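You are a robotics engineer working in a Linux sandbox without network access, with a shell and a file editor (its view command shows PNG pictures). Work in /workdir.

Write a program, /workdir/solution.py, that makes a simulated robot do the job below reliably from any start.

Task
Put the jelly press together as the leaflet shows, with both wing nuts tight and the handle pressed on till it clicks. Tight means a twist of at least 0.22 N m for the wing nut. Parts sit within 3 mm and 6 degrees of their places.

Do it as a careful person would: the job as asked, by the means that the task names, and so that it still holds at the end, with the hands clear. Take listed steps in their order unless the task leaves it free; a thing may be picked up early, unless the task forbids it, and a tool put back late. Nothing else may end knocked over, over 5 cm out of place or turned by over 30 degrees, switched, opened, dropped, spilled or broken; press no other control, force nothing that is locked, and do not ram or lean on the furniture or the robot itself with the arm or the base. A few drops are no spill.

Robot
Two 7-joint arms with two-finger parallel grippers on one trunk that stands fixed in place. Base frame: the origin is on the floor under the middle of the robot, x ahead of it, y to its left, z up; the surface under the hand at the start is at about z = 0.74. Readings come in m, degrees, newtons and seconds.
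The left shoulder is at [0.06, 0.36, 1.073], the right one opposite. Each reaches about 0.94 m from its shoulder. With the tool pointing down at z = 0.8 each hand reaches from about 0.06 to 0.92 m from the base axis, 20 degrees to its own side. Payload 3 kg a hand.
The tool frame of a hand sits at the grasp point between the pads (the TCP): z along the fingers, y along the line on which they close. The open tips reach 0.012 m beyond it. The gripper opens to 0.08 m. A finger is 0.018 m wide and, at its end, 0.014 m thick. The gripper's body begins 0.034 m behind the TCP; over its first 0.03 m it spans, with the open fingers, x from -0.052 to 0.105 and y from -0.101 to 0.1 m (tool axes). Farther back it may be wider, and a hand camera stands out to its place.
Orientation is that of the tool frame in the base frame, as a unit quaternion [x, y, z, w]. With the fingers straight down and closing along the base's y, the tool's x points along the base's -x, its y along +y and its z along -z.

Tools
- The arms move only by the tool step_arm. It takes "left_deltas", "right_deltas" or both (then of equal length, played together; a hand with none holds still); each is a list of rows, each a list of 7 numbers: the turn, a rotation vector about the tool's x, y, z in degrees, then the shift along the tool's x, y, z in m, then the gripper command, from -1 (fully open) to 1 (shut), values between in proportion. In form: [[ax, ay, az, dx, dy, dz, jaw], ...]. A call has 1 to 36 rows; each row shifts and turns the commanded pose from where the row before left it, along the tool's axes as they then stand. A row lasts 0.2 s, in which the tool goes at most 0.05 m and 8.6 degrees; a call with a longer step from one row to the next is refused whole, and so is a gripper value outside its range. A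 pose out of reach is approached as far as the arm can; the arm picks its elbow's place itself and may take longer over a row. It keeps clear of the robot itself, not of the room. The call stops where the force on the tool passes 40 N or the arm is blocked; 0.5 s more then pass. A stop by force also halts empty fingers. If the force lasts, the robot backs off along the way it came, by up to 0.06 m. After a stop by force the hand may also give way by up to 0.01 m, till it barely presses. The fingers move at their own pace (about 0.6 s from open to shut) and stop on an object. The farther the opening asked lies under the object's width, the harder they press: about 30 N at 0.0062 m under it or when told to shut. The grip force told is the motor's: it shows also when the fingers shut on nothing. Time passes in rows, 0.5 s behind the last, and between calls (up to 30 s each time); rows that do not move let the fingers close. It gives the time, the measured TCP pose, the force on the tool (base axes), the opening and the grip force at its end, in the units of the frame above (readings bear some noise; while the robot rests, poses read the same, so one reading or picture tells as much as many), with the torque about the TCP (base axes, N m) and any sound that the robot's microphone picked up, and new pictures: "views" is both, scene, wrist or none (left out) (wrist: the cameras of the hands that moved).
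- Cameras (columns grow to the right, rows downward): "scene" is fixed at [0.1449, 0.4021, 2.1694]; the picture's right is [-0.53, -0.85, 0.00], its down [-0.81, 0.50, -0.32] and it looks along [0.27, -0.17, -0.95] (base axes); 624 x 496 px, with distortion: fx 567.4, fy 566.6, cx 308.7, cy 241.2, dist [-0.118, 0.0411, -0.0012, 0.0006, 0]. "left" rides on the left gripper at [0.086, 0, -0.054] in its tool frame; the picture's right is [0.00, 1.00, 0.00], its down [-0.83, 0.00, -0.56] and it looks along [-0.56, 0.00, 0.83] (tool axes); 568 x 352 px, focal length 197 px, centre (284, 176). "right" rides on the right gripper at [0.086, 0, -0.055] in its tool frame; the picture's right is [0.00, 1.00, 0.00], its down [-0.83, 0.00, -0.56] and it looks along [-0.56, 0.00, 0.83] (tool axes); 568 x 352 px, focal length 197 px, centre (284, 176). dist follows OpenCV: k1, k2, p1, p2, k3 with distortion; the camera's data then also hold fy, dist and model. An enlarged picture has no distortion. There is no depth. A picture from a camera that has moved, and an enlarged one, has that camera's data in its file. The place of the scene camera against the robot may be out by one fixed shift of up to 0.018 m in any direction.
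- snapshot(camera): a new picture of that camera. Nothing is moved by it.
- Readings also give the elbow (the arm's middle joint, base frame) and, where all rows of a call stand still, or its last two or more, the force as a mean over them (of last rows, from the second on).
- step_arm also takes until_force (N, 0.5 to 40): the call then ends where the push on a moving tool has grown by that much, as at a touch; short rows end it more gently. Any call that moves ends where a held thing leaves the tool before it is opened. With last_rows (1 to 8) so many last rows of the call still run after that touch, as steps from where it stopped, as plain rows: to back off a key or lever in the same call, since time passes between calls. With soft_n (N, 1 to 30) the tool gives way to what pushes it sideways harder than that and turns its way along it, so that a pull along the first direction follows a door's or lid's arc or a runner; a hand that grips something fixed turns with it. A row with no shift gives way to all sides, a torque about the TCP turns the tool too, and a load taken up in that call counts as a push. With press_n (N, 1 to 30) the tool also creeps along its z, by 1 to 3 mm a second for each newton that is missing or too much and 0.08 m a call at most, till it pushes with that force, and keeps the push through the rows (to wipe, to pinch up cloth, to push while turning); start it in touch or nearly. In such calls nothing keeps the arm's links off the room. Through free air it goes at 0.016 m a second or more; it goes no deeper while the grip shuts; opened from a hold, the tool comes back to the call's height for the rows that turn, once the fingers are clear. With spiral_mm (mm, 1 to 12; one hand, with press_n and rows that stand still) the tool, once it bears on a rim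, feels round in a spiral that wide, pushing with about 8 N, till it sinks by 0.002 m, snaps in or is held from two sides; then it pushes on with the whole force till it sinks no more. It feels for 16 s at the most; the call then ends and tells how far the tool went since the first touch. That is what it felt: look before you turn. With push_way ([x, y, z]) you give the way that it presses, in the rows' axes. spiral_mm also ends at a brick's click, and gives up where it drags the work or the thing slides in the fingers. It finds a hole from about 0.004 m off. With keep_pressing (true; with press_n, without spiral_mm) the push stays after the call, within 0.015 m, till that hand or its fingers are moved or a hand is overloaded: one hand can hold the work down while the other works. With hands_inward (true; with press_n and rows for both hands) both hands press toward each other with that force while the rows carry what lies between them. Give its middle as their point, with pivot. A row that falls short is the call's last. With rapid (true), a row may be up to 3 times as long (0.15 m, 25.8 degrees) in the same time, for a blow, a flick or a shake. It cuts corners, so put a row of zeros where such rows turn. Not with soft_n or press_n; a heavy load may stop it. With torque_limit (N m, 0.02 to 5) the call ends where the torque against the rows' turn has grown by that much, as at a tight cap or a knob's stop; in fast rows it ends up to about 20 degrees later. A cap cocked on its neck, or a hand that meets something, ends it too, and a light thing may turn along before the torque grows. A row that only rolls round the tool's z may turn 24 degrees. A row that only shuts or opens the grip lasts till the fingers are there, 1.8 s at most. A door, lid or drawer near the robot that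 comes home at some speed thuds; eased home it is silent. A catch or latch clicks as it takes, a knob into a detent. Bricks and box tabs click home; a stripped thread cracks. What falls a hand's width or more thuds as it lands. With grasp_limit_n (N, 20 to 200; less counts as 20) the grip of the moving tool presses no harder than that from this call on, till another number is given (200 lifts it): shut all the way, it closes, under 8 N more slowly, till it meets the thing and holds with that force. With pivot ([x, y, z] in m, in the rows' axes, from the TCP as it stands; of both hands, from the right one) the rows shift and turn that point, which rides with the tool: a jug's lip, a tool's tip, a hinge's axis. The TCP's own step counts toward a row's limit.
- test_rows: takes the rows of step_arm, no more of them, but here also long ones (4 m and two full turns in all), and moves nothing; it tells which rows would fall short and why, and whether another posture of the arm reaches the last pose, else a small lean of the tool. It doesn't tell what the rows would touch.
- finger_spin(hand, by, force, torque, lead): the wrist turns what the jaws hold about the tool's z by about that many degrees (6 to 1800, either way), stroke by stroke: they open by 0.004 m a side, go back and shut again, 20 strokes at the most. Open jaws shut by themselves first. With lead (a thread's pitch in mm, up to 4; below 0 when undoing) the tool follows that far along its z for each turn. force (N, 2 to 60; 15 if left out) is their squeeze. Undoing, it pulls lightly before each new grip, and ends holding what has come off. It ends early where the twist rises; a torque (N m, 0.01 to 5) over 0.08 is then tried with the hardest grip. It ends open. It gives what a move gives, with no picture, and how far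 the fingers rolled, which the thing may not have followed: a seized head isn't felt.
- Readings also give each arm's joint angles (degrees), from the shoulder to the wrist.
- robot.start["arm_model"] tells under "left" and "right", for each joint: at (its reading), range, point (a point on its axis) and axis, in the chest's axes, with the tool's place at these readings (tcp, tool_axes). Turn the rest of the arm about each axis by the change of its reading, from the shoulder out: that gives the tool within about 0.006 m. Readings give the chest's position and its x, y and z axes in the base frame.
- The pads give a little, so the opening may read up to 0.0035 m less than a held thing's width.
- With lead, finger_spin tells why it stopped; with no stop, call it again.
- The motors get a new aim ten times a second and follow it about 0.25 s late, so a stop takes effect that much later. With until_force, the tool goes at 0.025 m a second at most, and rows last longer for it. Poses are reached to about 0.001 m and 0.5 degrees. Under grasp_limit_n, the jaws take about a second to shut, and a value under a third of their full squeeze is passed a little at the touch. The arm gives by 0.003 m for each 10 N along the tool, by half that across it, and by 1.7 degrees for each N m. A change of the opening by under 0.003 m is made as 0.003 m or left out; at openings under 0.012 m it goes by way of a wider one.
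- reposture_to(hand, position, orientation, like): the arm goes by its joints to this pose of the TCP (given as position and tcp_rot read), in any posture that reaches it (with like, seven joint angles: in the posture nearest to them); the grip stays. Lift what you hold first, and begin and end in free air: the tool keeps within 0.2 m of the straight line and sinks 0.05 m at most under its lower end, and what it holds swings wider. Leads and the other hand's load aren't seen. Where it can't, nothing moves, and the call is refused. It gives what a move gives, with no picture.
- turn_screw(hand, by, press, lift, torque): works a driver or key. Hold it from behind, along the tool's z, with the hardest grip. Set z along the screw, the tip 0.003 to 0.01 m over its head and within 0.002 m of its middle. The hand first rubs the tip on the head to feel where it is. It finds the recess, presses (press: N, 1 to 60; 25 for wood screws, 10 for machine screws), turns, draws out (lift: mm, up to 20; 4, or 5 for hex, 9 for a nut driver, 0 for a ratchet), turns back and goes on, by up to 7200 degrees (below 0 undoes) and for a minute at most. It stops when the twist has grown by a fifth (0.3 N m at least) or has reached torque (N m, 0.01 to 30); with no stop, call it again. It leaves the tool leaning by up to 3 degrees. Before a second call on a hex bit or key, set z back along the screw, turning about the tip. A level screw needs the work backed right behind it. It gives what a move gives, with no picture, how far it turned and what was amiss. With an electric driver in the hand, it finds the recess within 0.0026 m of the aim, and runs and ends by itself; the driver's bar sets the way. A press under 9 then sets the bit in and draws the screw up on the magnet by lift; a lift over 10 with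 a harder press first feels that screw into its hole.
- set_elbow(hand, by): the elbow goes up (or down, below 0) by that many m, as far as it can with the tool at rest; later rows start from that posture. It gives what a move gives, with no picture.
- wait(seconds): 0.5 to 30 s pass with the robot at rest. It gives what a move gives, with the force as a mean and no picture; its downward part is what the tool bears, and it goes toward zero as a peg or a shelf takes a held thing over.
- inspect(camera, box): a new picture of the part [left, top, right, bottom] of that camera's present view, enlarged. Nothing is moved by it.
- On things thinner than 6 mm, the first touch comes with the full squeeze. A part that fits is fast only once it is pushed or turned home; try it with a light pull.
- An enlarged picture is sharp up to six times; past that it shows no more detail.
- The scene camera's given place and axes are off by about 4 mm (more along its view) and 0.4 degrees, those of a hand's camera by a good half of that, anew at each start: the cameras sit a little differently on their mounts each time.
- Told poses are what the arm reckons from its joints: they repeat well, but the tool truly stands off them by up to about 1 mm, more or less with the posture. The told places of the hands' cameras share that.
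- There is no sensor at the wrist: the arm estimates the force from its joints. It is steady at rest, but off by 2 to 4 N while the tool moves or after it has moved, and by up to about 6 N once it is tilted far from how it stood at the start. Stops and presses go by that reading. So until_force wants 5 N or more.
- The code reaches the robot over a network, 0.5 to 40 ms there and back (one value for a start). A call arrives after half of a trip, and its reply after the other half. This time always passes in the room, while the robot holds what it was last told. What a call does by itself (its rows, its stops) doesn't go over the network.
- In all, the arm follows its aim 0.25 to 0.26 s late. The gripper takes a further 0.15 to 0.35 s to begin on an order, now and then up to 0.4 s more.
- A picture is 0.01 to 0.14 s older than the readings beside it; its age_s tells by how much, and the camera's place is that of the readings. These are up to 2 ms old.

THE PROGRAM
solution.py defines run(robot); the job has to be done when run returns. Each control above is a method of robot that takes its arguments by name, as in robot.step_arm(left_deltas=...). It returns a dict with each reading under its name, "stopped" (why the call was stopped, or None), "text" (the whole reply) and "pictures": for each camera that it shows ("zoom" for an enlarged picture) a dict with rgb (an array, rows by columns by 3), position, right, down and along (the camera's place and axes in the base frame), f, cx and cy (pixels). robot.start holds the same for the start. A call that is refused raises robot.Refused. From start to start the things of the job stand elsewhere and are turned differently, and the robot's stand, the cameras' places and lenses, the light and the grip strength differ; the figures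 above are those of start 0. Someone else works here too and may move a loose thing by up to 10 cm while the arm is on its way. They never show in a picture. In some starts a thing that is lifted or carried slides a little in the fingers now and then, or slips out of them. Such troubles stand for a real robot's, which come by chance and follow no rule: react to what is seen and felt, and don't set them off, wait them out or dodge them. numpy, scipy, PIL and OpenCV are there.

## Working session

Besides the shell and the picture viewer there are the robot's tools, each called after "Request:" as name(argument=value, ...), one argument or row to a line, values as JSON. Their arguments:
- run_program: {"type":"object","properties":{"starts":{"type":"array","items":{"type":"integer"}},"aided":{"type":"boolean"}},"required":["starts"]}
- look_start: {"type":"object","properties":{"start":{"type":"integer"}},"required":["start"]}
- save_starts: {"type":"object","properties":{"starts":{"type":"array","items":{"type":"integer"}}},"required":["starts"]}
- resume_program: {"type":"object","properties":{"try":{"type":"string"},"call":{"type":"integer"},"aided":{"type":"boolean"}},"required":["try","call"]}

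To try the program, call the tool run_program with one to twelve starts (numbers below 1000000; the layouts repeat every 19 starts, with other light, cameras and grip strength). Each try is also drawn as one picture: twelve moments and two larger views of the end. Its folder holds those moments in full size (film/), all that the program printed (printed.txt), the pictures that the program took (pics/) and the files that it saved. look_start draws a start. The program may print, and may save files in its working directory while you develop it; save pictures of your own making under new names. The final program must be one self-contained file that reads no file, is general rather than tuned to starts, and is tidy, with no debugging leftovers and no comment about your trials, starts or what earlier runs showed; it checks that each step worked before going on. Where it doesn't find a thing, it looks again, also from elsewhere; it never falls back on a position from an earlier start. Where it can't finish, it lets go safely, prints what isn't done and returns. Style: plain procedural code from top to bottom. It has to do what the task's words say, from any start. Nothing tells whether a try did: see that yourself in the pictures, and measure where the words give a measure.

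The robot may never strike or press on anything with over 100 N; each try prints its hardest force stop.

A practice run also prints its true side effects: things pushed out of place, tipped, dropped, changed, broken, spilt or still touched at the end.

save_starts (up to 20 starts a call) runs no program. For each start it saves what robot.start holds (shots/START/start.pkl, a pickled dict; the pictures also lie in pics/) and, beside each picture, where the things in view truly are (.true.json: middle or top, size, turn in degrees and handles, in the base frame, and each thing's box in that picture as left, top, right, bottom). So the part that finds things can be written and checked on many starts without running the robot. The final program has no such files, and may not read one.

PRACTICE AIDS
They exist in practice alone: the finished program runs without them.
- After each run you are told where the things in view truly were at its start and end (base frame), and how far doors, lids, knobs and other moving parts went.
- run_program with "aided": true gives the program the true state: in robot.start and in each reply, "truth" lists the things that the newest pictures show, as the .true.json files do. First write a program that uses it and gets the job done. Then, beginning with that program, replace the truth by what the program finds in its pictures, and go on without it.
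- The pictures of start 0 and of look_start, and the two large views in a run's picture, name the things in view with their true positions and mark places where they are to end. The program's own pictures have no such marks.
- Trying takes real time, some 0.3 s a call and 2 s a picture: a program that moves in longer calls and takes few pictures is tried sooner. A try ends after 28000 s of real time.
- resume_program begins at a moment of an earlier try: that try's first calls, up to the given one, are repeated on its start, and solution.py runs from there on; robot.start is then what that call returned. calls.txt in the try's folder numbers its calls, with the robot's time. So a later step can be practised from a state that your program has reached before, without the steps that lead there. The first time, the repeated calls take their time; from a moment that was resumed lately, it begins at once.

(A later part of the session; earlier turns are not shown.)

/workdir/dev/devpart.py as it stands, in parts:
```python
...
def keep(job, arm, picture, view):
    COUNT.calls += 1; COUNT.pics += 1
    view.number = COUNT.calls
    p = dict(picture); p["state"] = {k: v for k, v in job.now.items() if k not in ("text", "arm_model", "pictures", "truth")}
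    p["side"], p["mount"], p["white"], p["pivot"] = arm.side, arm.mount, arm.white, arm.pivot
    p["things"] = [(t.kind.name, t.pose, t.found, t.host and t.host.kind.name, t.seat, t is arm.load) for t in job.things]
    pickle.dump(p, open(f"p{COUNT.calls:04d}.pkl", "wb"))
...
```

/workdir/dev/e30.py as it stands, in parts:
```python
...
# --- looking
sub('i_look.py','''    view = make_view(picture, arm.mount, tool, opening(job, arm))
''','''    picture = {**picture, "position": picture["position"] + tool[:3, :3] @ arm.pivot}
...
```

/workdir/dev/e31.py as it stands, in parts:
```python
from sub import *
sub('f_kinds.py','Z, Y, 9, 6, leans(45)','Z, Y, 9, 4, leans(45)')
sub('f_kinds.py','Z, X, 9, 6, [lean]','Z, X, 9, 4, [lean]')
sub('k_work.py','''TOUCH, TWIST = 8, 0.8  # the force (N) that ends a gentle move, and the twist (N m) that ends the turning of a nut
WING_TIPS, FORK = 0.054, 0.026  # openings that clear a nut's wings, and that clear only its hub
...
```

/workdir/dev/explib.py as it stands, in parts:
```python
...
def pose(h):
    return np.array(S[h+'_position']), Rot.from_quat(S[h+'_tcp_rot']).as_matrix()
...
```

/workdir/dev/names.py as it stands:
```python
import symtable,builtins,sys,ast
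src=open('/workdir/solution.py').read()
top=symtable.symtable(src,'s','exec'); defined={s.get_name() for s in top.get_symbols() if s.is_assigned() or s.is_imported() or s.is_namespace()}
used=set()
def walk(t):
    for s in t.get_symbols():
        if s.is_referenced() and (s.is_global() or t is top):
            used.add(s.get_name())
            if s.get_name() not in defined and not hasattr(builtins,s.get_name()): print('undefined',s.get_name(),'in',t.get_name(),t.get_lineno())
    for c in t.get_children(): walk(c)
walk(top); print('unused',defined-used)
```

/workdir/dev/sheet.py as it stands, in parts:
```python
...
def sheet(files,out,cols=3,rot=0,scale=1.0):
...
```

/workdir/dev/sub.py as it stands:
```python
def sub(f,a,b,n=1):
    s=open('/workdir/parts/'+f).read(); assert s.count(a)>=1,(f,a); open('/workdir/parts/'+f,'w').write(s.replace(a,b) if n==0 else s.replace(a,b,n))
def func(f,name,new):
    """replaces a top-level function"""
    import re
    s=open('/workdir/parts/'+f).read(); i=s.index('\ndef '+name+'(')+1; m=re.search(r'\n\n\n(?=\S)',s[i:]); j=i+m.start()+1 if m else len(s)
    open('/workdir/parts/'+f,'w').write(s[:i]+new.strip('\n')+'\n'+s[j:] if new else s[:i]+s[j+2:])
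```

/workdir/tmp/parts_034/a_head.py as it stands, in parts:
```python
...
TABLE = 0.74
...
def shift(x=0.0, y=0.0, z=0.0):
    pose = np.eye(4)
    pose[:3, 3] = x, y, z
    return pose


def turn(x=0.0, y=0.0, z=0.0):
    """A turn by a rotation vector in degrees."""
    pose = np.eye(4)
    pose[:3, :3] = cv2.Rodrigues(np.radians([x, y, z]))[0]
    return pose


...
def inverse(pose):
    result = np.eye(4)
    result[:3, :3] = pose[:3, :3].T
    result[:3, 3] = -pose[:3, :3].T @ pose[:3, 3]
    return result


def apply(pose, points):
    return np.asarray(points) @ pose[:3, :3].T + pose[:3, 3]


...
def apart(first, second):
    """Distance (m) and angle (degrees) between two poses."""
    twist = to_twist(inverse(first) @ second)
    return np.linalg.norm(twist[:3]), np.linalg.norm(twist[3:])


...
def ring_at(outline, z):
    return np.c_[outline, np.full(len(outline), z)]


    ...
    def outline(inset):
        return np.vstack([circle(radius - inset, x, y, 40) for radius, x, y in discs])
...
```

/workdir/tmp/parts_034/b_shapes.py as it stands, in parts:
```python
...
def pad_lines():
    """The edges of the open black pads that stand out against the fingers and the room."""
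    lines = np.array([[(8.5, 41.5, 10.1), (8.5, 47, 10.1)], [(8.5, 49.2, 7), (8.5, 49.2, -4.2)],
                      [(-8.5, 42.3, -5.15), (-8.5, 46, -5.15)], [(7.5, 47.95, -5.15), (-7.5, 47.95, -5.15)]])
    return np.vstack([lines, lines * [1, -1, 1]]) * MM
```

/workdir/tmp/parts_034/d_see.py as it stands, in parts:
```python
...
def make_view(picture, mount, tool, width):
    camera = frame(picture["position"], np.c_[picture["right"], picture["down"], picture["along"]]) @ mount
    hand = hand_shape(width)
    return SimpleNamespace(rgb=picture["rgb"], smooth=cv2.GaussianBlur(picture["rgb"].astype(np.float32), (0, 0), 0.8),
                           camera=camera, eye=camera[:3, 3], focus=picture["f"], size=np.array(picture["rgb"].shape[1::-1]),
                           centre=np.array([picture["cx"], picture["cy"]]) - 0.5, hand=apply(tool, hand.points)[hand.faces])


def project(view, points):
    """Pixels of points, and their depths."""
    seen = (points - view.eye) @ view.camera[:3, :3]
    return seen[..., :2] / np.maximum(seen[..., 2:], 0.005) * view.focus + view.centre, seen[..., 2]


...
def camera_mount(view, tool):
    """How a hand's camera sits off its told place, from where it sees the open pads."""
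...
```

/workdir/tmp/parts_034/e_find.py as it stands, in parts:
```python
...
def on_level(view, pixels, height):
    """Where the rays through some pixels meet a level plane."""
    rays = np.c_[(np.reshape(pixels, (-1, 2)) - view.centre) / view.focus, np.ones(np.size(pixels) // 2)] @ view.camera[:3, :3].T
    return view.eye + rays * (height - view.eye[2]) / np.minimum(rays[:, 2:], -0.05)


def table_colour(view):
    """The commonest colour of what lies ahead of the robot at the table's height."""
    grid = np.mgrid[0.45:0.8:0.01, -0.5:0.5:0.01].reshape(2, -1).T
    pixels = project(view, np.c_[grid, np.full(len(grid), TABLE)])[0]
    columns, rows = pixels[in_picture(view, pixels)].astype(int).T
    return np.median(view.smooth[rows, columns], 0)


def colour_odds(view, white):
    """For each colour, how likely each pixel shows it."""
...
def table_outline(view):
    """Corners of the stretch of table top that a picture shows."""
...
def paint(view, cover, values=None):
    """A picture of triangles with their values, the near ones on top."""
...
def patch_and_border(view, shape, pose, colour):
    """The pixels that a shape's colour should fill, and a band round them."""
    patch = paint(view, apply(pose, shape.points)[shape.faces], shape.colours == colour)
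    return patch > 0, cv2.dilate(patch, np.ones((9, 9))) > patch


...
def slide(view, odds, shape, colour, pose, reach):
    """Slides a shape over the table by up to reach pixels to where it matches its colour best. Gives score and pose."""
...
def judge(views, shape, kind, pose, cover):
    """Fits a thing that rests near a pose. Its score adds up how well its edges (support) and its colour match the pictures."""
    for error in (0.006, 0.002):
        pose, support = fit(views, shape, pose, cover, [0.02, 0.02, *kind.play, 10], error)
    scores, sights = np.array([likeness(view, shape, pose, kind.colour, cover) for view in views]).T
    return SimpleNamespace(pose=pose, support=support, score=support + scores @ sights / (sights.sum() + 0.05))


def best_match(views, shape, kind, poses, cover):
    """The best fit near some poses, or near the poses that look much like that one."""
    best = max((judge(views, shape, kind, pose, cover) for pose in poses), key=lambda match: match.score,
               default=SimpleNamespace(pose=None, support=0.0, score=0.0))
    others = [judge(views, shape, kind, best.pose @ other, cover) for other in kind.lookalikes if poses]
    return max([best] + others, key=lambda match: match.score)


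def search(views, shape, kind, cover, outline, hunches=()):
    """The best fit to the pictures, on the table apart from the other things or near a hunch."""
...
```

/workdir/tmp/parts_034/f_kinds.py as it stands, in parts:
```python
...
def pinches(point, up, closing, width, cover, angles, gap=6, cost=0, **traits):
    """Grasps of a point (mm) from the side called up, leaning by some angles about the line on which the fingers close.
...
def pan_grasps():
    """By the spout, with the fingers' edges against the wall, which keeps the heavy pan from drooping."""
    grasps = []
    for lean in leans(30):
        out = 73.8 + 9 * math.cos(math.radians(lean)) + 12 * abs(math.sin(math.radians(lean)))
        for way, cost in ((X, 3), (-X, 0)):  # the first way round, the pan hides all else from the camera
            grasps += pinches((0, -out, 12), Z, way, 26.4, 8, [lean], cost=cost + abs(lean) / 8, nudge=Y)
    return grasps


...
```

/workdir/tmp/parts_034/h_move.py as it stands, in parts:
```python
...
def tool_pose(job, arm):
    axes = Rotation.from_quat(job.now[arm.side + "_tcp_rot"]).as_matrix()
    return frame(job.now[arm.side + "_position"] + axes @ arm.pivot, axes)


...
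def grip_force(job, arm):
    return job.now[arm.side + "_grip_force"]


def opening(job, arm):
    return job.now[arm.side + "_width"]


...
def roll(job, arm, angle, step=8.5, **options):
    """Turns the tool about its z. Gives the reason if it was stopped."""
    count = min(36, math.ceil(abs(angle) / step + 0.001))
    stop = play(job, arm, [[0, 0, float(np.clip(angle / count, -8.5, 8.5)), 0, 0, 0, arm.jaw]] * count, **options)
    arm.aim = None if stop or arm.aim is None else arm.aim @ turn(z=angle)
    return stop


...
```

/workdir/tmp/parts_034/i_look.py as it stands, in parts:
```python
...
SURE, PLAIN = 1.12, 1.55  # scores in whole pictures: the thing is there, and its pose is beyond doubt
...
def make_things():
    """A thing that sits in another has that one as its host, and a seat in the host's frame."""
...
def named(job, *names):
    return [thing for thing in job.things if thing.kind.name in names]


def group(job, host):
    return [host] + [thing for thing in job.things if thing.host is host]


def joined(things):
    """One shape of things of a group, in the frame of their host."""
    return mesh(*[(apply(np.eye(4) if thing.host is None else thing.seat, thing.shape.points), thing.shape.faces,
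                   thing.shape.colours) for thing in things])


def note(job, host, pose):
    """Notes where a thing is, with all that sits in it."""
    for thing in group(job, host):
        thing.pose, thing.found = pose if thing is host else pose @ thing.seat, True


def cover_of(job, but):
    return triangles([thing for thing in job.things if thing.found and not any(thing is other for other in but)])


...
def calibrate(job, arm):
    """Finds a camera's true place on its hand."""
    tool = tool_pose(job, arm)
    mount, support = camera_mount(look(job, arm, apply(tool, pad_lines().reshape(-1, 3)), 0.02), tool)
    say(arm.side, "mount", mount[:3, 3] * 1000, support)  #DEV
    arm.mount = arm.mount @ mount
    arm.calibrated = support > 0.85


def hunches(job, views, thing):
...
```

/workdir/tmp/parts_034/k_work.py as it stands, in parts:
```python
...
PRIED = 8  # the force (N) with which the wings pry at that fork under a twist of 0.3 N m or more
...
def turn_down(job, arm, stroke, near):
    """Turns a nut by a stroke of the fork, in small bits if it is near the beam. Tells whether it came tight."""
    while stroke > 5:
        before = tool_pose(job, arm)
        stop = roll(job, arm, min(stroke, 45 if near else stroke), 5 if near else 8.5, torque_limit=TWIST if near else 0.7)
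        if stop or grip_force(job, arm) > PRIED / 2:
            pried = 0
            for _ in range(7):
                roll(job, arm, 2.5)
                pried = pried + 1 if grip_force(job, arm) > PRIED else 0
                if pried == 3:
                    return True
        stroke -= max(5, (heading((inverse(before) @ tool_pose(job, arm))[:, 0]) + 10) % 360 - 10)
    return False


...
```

```bash
cd /workdir/dev && cat sub.py && cat > e35.py <<'E'
from sub import *
func('i_look.py','look','''def take_picture(job, arm, points, margin):
    """A picture by a hand's camera, enlarged round some points if they are given."""
    tool = tool_pose(job, arm)
    if points is None:
        picture = job.robot.snapshot(camera=arm.side)["pictures"][arm.side]
    else:
        lens = arm.lens
        pixels, depths = project(lens, apply(inverse(tool @ lens.camera @ arm.mount @ inverse(lens.camera)), points))
        low, high = np.clip([pixels.min(0), pixels.max(0)], 0, lens.size)
        half = lens.size / 2 * np.clip(np.max((high - low + 2 * margin * lens.focus / depths.mean()) / lens.size), 0.17, 1)
        middle = np.clip((low + high) / 2, half, lens.size - half)
        picture = job.robot.inspect(camera=arm.side, box=np.r_[middle - half, middle + half].round(1).tolist())["pictures"]["zoom"]
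    picture = {**picture, "position": picture["position"] + tool[:3, :3] @ arm.pivot}
    view = make_view(picture, arm.mount, tool, opening(job, arm))
    keep(job, arm, picture, view)  #DEV
    return view


def look(job, arm, points=None, margin=0.012):
    """A picture with its colours sorted out. A camera's first one is of the whole table, and sets its white."""
    view = take_picture(job, arm, points, margin)
    if arm.white is None:
        arm.white = table_colour(view)
    view.odds = colour_odds(view, arm.white)
    return view
''')
sub('i_look.py','camera_mount(look(job, arm, apply(tool, pad_lines().reshape(-1, 3)), 0.02), tool)','camera_mount(take_picture(job, arm, apply(tool, pad_lines().reshape(-1, 3)), 0.02), tool)')
sub('f_kinds.py','''        for way, cost in ((X, 3), (-X, 0)):  # the first way round, the pan hides all else from the camera
            grasps += pinches((0, -out, 12), Z, way, 26.4, 8, [lean], cost=cost + abs(lean) / 8, nudge=Y)''','''        for way, final in ((X, False), (-X, True)):  # the first way round, the pan hides its seat from the camera
            grasps += pinches((0, -out, 12), Z, way, 26.4, 8, [lean], cost=abs(lean) / 8, final=final, nudge=Y)''')
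sub('k_work.py','''            for _ in range(7):
                roll(job, arm, 2.5)
                pried = pried + 1 if grip_force(job, arm) > PRIED else 0
                if pried == 3:
                    return True''','''            for _ in range(9):
                roll(job, arm, 2.5)
                pried = pried + 1 if grip_force(job, arm) > PRIED else 0
                if pried >= (3 if abs(job.now[arm.side + "_torque"][2]) > 0.6 else 5):
                    return True''')
E
python e35.py && cat > t26.py <<'E'
from lib import *
import sys
LOG=[]
def say(*a): LOG.append(a)
import lib; lib.say=say
np.set_printoptions(precision=2,suppress=True)
for r in sys.argv[1:]:
    F=sorted(glob.glob(f'{r}/p0*.pkl'))[:6]; V=[loadp(F[k])[0] for k in (1,2,4,5)]
    for k in (0,2):
        w=table_colour(V[k])
        for v in V[k:k+2]: v.odds=colour_odds(v,w)
    job=SimpleNamespace(things=make_things(),arms=[])
    job.outline=cv2.convexHull(np.float32(np.vstack([table_outline(v) for v in V])))[:,0]
    old=loadc(sorted(glob.glob(f'{r}/c0*.pkl'))[0]); out=[]
    for t in [t for t in job.things if t.host is None]:
        m=search(V,joined(group(job,t)),t.kind,cover_of(job,[]),job.outline,hunches(job,V,t))
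        d=min([apart(m.pose,o.pose)[0] for o in named(old,t.kind.name) if o.pose is not None]+[9]) if m.pose is not None else 9
        out.append(f"{t.kind.name[:4]} {m.score:.2f}{'' if d<0.006 else '!%.0f'%(d*1000)}")
        if m.score>(SURE if t.kind.grasps else .8): note(job,t,m.pose)
    print(r[-11:],job.outline.min(0),job.outline.max(0)[1:],'%.2f'%cv2.contourArea(job.outline),*out,flush=True)
E
(OMP_NUM_THREADS=1 timeout 570 python t26.py ../runs/034_start* > ../tmp/o1.txt 2>&1 &
OMP_NUM_THREADS=1 timeout 570 python t26.py ../runs/029_start{4,6,10,11,14,15,18} > ../tmp/o2.txt 2>&1; wait); cat ../tmp/o1.txt ../tmp/o2.txt
```

```text
def sub(f,a,b,n=1):
    s=open('/workdir/parts/'+f).read(); assert s.count(a)>=1,(f,a); open('/workdir/parts/'+f,'w').write(s.replace(a,b) if n==0 else s.replace(a,b,n))
def func(f,name,new):
    """replaces a top-level function"""
    import re
    s=open('/workdir/parts/'+f).read(); i=s.index('\ndef '+name+'(')+1; m=re.search(r'\n\n\n(?=\S)',s[i:]); j=i+m.start()+1 if m else len(s)
    open('/workdir/parts/'+f,'w').write(s[:i]+new.strip('\n')+'\n'+s[j:] if new else s[:i]+s[j+2:])
/034_start0 [ 0.41 -0.55] [0.85] 0.96 base 1.70 leaf 1.19 rack 1.63 pan 1.47 beam 1.56 rest 1.48 ram 1.71 hoop 1.43 cup 1.38 hand 1.66 nut 1.42 nut 1.36!20
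/034_start1 [ 0.41 -0.71] [0.7] 0.97 base 1.67 leaf 1.15 rack 1.60 pan 1.53 beam 1.56 rest 1.54 ram 1.65 hoop 1.42 cup 1.39 hand 1.59 nut 1.31!6 nut 1.25!17
034_start12 [ 0.27 -0.58] [0.85] 1.18 base 1.73 leaf 1.25 rack 1.55 pan 1.51 beam 1.38 rest 1.55 ram 1.57 hoop 1.33 cup 1.39 hand 1.55 nut 1.48 nut 1.39!6
034_start13 [ 0.27 -0.6 ] [0.8] 1.17 base 1.75 leaf 1.23 rack 1.68 pan 1.61 beam 1.72 rest 1.77 ram 1.67 hoop 1.45 cup 1.03!40 hand 1.69 nut 1.40!20 nut 1.40
034_start16 [ 0.32 -0.7 ] [0.71] 1.10 base 1.73 leaf 1.15 rack 1.57 pan 1.62 beam 1.61 rest 1.06 ram 1.70 hoop 1.46 cup 1.34 hand 1.67 nut 1.42!9 nut 1.33
034_start17 [ 0.27 -0.7 ] [0.71] 1.17 base 1.79 leaf 1.21 rack 1.59 pan 1.66 beam 1.71 rest 1.70 ram 1.68 hoop 1.55 cup 1.55 hand 1.76 nut 1.48 nut 1.46!7
/034_start2 [ 0.31 -0.55] [0.85] 1.10 base 1.75 leaf 1.30 rack 1.60 pan 1.67 beam 1.60 rest 1.70 ram 1.75 hoop 1.55 cup 1.58 hand 1.74 nut 1.51 nut 1.38!17
/034_start3 [ 0.36 -0.7 ] [0.7] 1.03 base 1.77 leaf 1.17 rack 1.69 pan 1.65!9000 beam 1.70 rest 1.69 ram 1.70!9000 hoop 1.58 cup 1.57!9000 hand 1.79 nut 1.51!608 nut 1.49!15
/034_start5 [ 0.36 -0.55] [0.85] 1.03 base 1.73 leaf 1.24 rack 1.61 pan 1.47 beam 1.73 rest 1.67 ram 1.71 hoop 1.56 cup 0.70!83 hand 1.69 nut 1.39!12 nut 1.40
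/034_start7 [ 0.36 -0.55] [0.85] 1.03 base 1.72 leaf 1.27 rack 1.69 pan 1.62 beam 1.67 rest 1.74 ram 1.65 hoop 1.52 cup 1.58 hand 1.73 nut 1.52 nut 1.43
/034_start8 [ 0.36 -0.65] [0.75] 1.03 base 1.75 leaf 1.22 rack 1.71 pan 1.62 beam 1.64 rest 1.73 ram 1.75 hoop 1.51 cup 0.95!65 hand 1.73 nut 1.51 nut 1.45
/034_start9 [ 0.37 -0.6 ] [0.81] 1.03 base 1.77 leaf 1.12 rack 1.69 pan 1.37 beam 1.73 rest 1.64 ram 1.71 hoop 1.43 cup 1.51 hand 1.62 nut 1.50 nut 1.42!10
/029_start4 [ 0.36 -0.6 ] [0.8] 1.03 base 1.70 leaf 1.32 rack 1.65 pan 1.55 beam 1.65 rest 1.71 ram 1.72 hoop 1.48 cup 1.38 hand 1.67 nut 1.41!7 nut 1.28!13
/029_start6 [ 0.31 -0.6 ] [0.81] 1.10 base 1.75 leaf 1.22 rack 1.62 pan 1.63 beam 1.49 rest 1.56 ram 1.69 hoop 1.48 cup 1.58 hand 1.73 nut 1.43 nut 1.37
029_start10 [ 0.27 -0.65] [0.76] 1.17 base 1.76 leaf 1.28 rack 1.67 pan 1.61 beam 1.73 rest 1.68 ram 1.63 hoop 1.42 cup 1.62 hand 1.62 nut 1.56 nut 1.41
029_start11 [ 0.36 -0.6 ] [0.81] 1.03 base 1.69 leaf 1.15 rack 1.60 pan 1.49 beam 1.62 rest 1.72 ram 1.67 hoop 1.48 cup 1.18 hand 1.67 nut 1.30!19 nut 1.30
029_start14 [ 0.27 -0.61] [0.8] 1.17 base 1.69 leaf 1.22 rack 1.50 pan 1.56 beam 1.56 rest 1.56 ram 1.62 hoop 1.52 cup 1.53 hand 1.70 nut 1.32 nut 1.32!7
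029_start15 [ 0.36 -0.7 ] [0.71] 1.03 base 1.72 leaf 1.25 rack 1.66 pan 1.61 beam 1.69 rest 1.69 ram 1.71 hoop 1.48 cup 1.50 hand 1.69 nut 1.46 nut 1.35!21
029_start18 [ 0.41 -0.7 ] [0.7] 0.96 base 1.75 leaf 1.19 rack 1.68 pan 1.60 beam 1.68 rest 1.70 ram 1.66 hoop 1.51 cup 0.57!82 hand 1.71 nut 1.49!7 nut 1.34!22
```

```bash
cd /workdir/dev && grep -H -A1 "search cup" ../runs/034_start{13,5,8}/log.txt ../runs/029_start18/log.txt | cut -c9-110; python - <<'E'
from lib import *
ims=[]
for r in ('034_start13','034_start5','034_start8','029_start18'):
    r='/workdir/runs/'+r
    old=loadc(sorted(glob.glob(f'{r}/c0*.pkl'))[0]); cup,=named(old,'cup')
    F=sorted(glob.glob(f'{r}/p0*.pkl'))[:6]; V=[loadp(F[k])[0] for k in (1,2,4,5)]
    for k in (0,2):
        w=table_colour(V[k])
        for v in V[k:k+2]: v.odds=colour_odds(v,w)
    for v in V[:3]:
        x,y=np.clip(project(v,cup.pose[:3,3]+[0,0,.02])[0],30,v.size-31).astype(int)
        for im in (v.rgb,(v.odds['blue'][...,None]*[255,255,255]).astype(np.uint8)): ims.append(cv2.resize(im[y-30:y+30,x-30:x+30],None,fx=4,fy=4,interpolation=cv2.INTER_NEAREST))
    m=judge(V,cup.shape,cup.kind,cup.pose,cover_of(old,[cup])); print(m.score,m.support)
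sheet(ims,6)
E
```

```text
034_start13/log.txt:  19 search cup 1.42 0.94 [0.4019 0.4021 0.7400 h-2 t0]
034_start13/log.txt-  20   zoomed 1.68 0.89 [0.4005 0.4042 0.7397 h-2 t0]

034_start5/log.txt:  19 search cup 0.61 0.46 [0.7160 0.1815 0.7670 h141 t90]
034_start5/log.txt-  20   zoomed 1.75 0.94 [0.7639 0.2425 0.7396 h0 t0]

034_start8/log.txt:  19 search cup 1.35 1.00 [0.7309 0.2975 0.7399 h-0 t0]
034_start8/log.txt-  20   zoomed 1.77 0.97 [0.7312 0.2978 0.7394 h-3 t0]

029_start18/log.txt:  19 search cup 0.97 0.85 [0.8554 0.1816 0.7670 h-73 t90]
029_start18/log.txt-  20   zoomed 1.74 0.95 [0.8003 0.1631 0.7394 h2 t0]
1.3739392999550566 0.9290540540540541
1.2665281873016794 0.9712918660287081
1.3605985608609086 1.0
1.1254416537646479 0.9715639810426541
```

View /workdir/tmp/s.png

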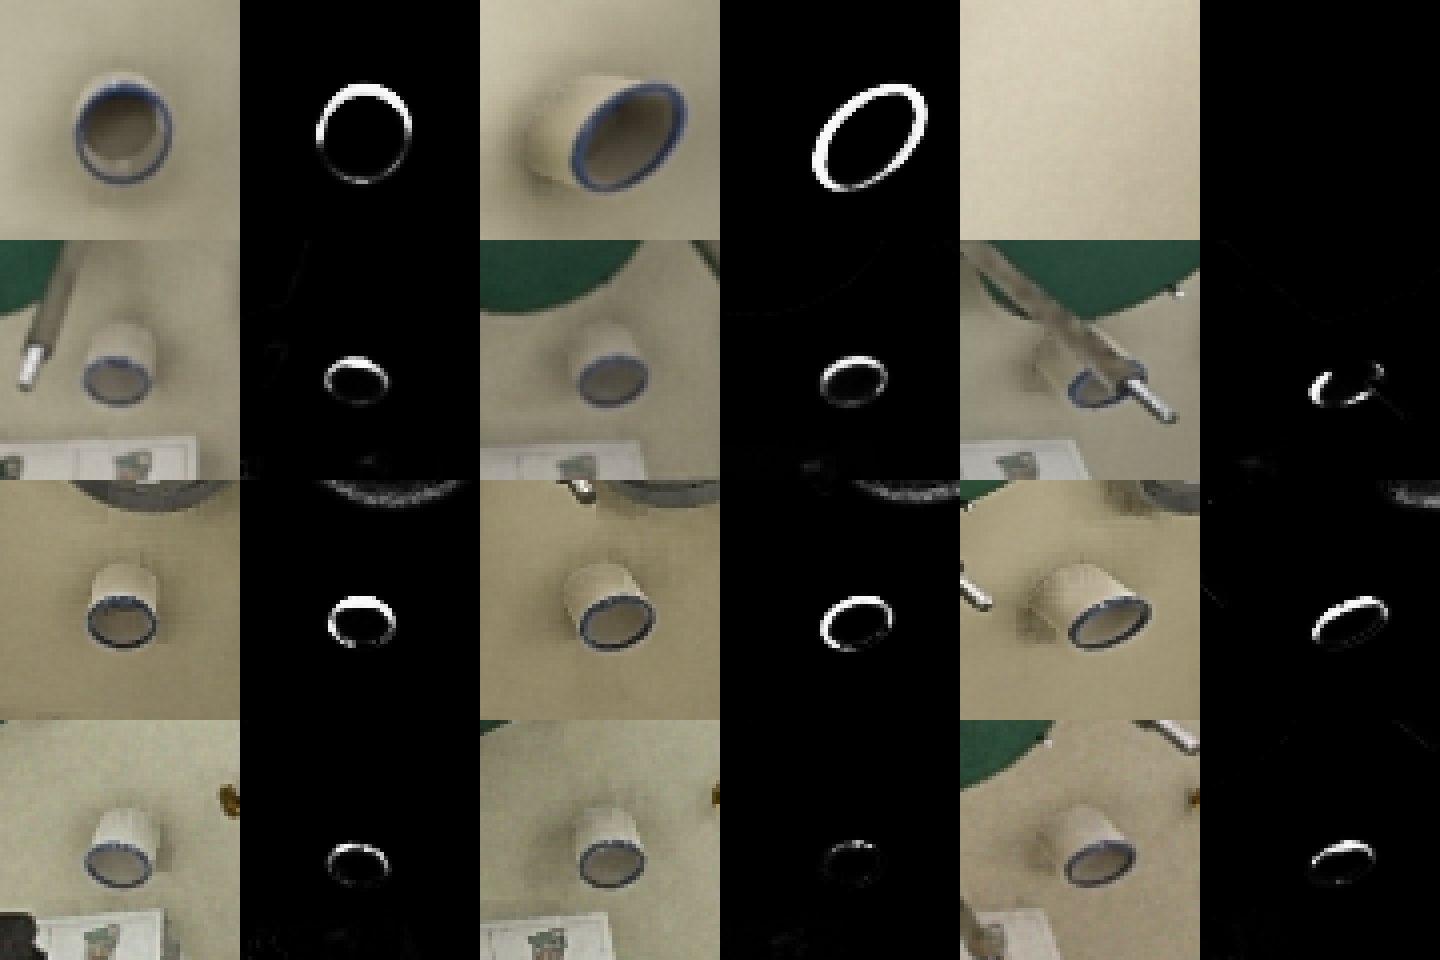

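```bash
cd /workdir/dev && cat > e36.py <<'E'
from sub import *
func('e_find.py','guesses','''def best_of(found, count):
    return sorted(found, key=lambda guess: -guess[0])[:count]


def guesses(view, odds, shape, colour, rest, yaws):
    """Scores and poses of the ways in which a shape could lie on the table at some rest to give the patches of its colour."""
    mask = cv2.morphologyEx((odds > 0.4).astype(np.uint8), cv2.MORPH_CLOSE, np.ones((5, 5)))
    _, _, stats, centres = cv2.connectedComponentsWithStats(mask)
    keyed = shape.colours == colour
    middle = np.average(shape.points[shape.faces[keyed]].mean(1), 0, shape.areas[keyed])
    found = []
    for blob in 1 + np.argsort(-stats[1:, cv2.CC_STAT_AREA])[:4]:
        poses = [turn(z=yaw) @ rest for yaw in yaws]
        poses = [shift(*(on_level(view, centres[blob], TABLE + apply(pose, middle)[2])[0] - apply(pose, middle))) @ pose
                 for pose in poses]
        if 0 < patch_and_border(view, shape, poses[0], colour)[0].sum() < 6 * stats[blob, cv2.CC_STAT_AREA]:
            reach = int(np.clip(stats[blob, 2:4].max() / 2, 6, 60))
            found += [slide(view, odds, shape, colour, pose, reach) for pose in poses]
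    for _ in range(2):
        found = [slide(view, odds, shape, colour, pose, 15) for _, pose in best_of(found, 6)]
    return best_of(found, 3)
''')
func('e_find.py','search','''def unexplained(view, colour, cover, outline):
    """The odds of a colour on the table, apart from the things that are known."""
    room = np.zeros(view.size[::-1], np.uint8)
    corners, depths = project(view, ring_at(outline, TABLE))
    cv2.fillConvexPoly(room, cv2.convexHull(corners.astype(np.int32)), 1)
    known = cv2.dilate(paint(view, np.vstack([cover, view.hand])), np.ones((5, 5)))
    return np.float32(np.where(known, 0.3, view.odds[colour] * (room if (depths > 0.05).all() else 1)))


def search(views, shape, kind, cover, outline, hunches=()):
    """The best fit to the pictures, on the table apart from the other things or near a hunch."""
    poses, odds = [*hunches], [unexplained(view, kind.colour, cover, outline) for view in views]
    for rest, yaws in kind.rests:
        found = [guess for view, odd in zip(views, odds) for guess in guesses(view, odd, shape, kind.colour, rest, yaws)]
        poses += [pose for _, pose in best_of(found, 2 + 4 // len(kind.rests))]
    return best_match(views, shape, kind, poses, cover)
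''')
E
python e36.py; (OMP_NUM_THREADS=1 timeout 570 python t26.py ../runs/034_start{0,1,2,3,5,7,8,9,12} > ../tmp/o1.txt 2>&1 &
OMP_NUM_THREADS=1 timeout 570 python t26.py ../runs/034_start{13,16,17} ../runs/029_start{4,6,10,11,14,15,18} > ../tmp/o2.txt 2>&1; wait); cat ../tmp/o1.txt ../tmp/o2.txt | cut -c1-12,38-; cd ..; python build.py; python dev/names.py
```

```text
/034_start0  base 1.70 leaf 1.19 rack 1.63 pan 1.47 beam 1.56 rest 1.48 ram 1.71 hoop 1.43 cup 1.38 hand 1.66 nut 1.42 nut 1.27
/034_start1 base 1.67 leaf 1.15 rack 1.60 pan 1.53 beam 1.60 rest 1.53 ram 1.65 hoop 1.42 cup 1.39 hand 1.59 nut 1.31!6 nut 1.25!17
/034_start2  base 1.75 leaf 1.30 rack 1.60 pan 1.67 beam 1.60 rest 1.70 ram 1.75 hoop 1.55 cup 1.58 hand 1.74 nut 1.51 nut 1.42
/034_start3 base 1.77 leaf 1.17 rack 1.69 pan 1.65!9000 beam 1.74 rest 1.69 ram 1.70!9000 hoop 1.58 cup 1.58!9000 hand 1.79 nut 1.51!608 nut 1.46
/034_start5  base 1.73 leaf 1.24 rack 1.61 pan 1.47 beam 1.73 rest 1.67 ram 1.71 hoop 1.56 cup 1.27 hand 1.69 nut 1.39!12 nut 1.40
/034_start7  base 1.72 leaf 1.27 rack 1.69 pan 1.62 beam 1.71 rest 1.74 ram 1.65 hoop 1.52 cup 1.58 hand 1.73 nut 1.52 nut 1.43
/034_start8  base 1.75 leaf 1.22 rack 1.71 pan 1.62 beam 1.64 rest 1.73 ram 1.75 hoop 1.51 cup 1.35 hand 1.73 nut 1.52 nut 1.46
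/034_start9  base 1.77 leaf 1.12 rack 1.69 pan 1.37 beam 1.73 rest 1.64 ram 1.71 hoop 1.43 cup 1.51 hand 1.62 nut 1.50 nut 1.49
034_start12  base 1.73 leaf 1.25 rack 1.55 pan 1.51 beam 1.39 rest 1.56 ram 1.57 hoop 1.33 cup 1.39 hand 1.55 nut 1.47 nut 1.46
034_start13 base 1.75 leaf 1.23 rack 1.68 pan 1.61 beam 1.72 rest 1.77 ram 1.67 hoop 1.45 cup 1.38 hand 1.69 nut 1.40!20 nut 1.40
034_start16  base 1.73 leaf 1.15 rack 1.57 pan 1.62 beam 1.61 rest 1.06 ram 1.70 hoop 1.46 cup 1.34 hand 1.67 nut 1.42!9 nut 1.34
034_start17  base 1.79 leaf 1.21 rack 1.59 pan 1.66 beam 1.71 rest 1.70 ram 1.68 hoop 1.55 cup 1.55 hand 1.76 nut 1.48 nut 1.45!7
/029_start4 base 1.70 leaf 1.32 rack 1.65 pan 1.55 beam 1.65 rest 1.71 ram 1.72 hoop 1.48 cup 1.38 hand 1.67 nut 1.46 nut 1.38
/029_start6  base 1.75 leaf 1.22 rack 1.62 pan 1.63 beam 1.51 rest 1.59 ram 1.69 hoop 1.48 cup 1.58 hand 1.73 nut 1.43 nut 1.37
029_start10  base 1.76 leaf 1.28 rack 1.67 pan 1.61 beam 1.73 rest 1.68 ram 1.63 hoop 1.42 cup 1.62 hand 1.62 nut 1.55 nut 1.42!6
029_start11  base 1.69 leaf 1.15 rack 1.60 pan 1.49 beam 1.62 rest 1.72 ram 1.67 hoop 1.48 cup 1.18 hand 1.67 nut 1.33 nut 1.31
029_start14 base 1.69 leaf 1.22 rack 1.50 pan 1.56 beam 1.56 rest 1.56 ram 1.62 hoop 1.52 cup 1.53 hand 1.70 nut 1.32!7 nut 1.33
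029_start15  base 1.72 leaf 1.25 rack 1.66 pan 1.61 beam 1.73 rest 1.69 ram 1.71 hoop 1.48 cup 1.50 hand 1.69 nut 1.46 nut 1.34!7
029_start18 base 1.75 leaf 1.19 rack 1.68 pan 1.60 beam 1.68 rest 1.70 ram 1.66 hoop 1.51 cup 1.13 hand 1.71 nut 1.47!7 nut 1.36
1779 lines
unused {'run'}
```

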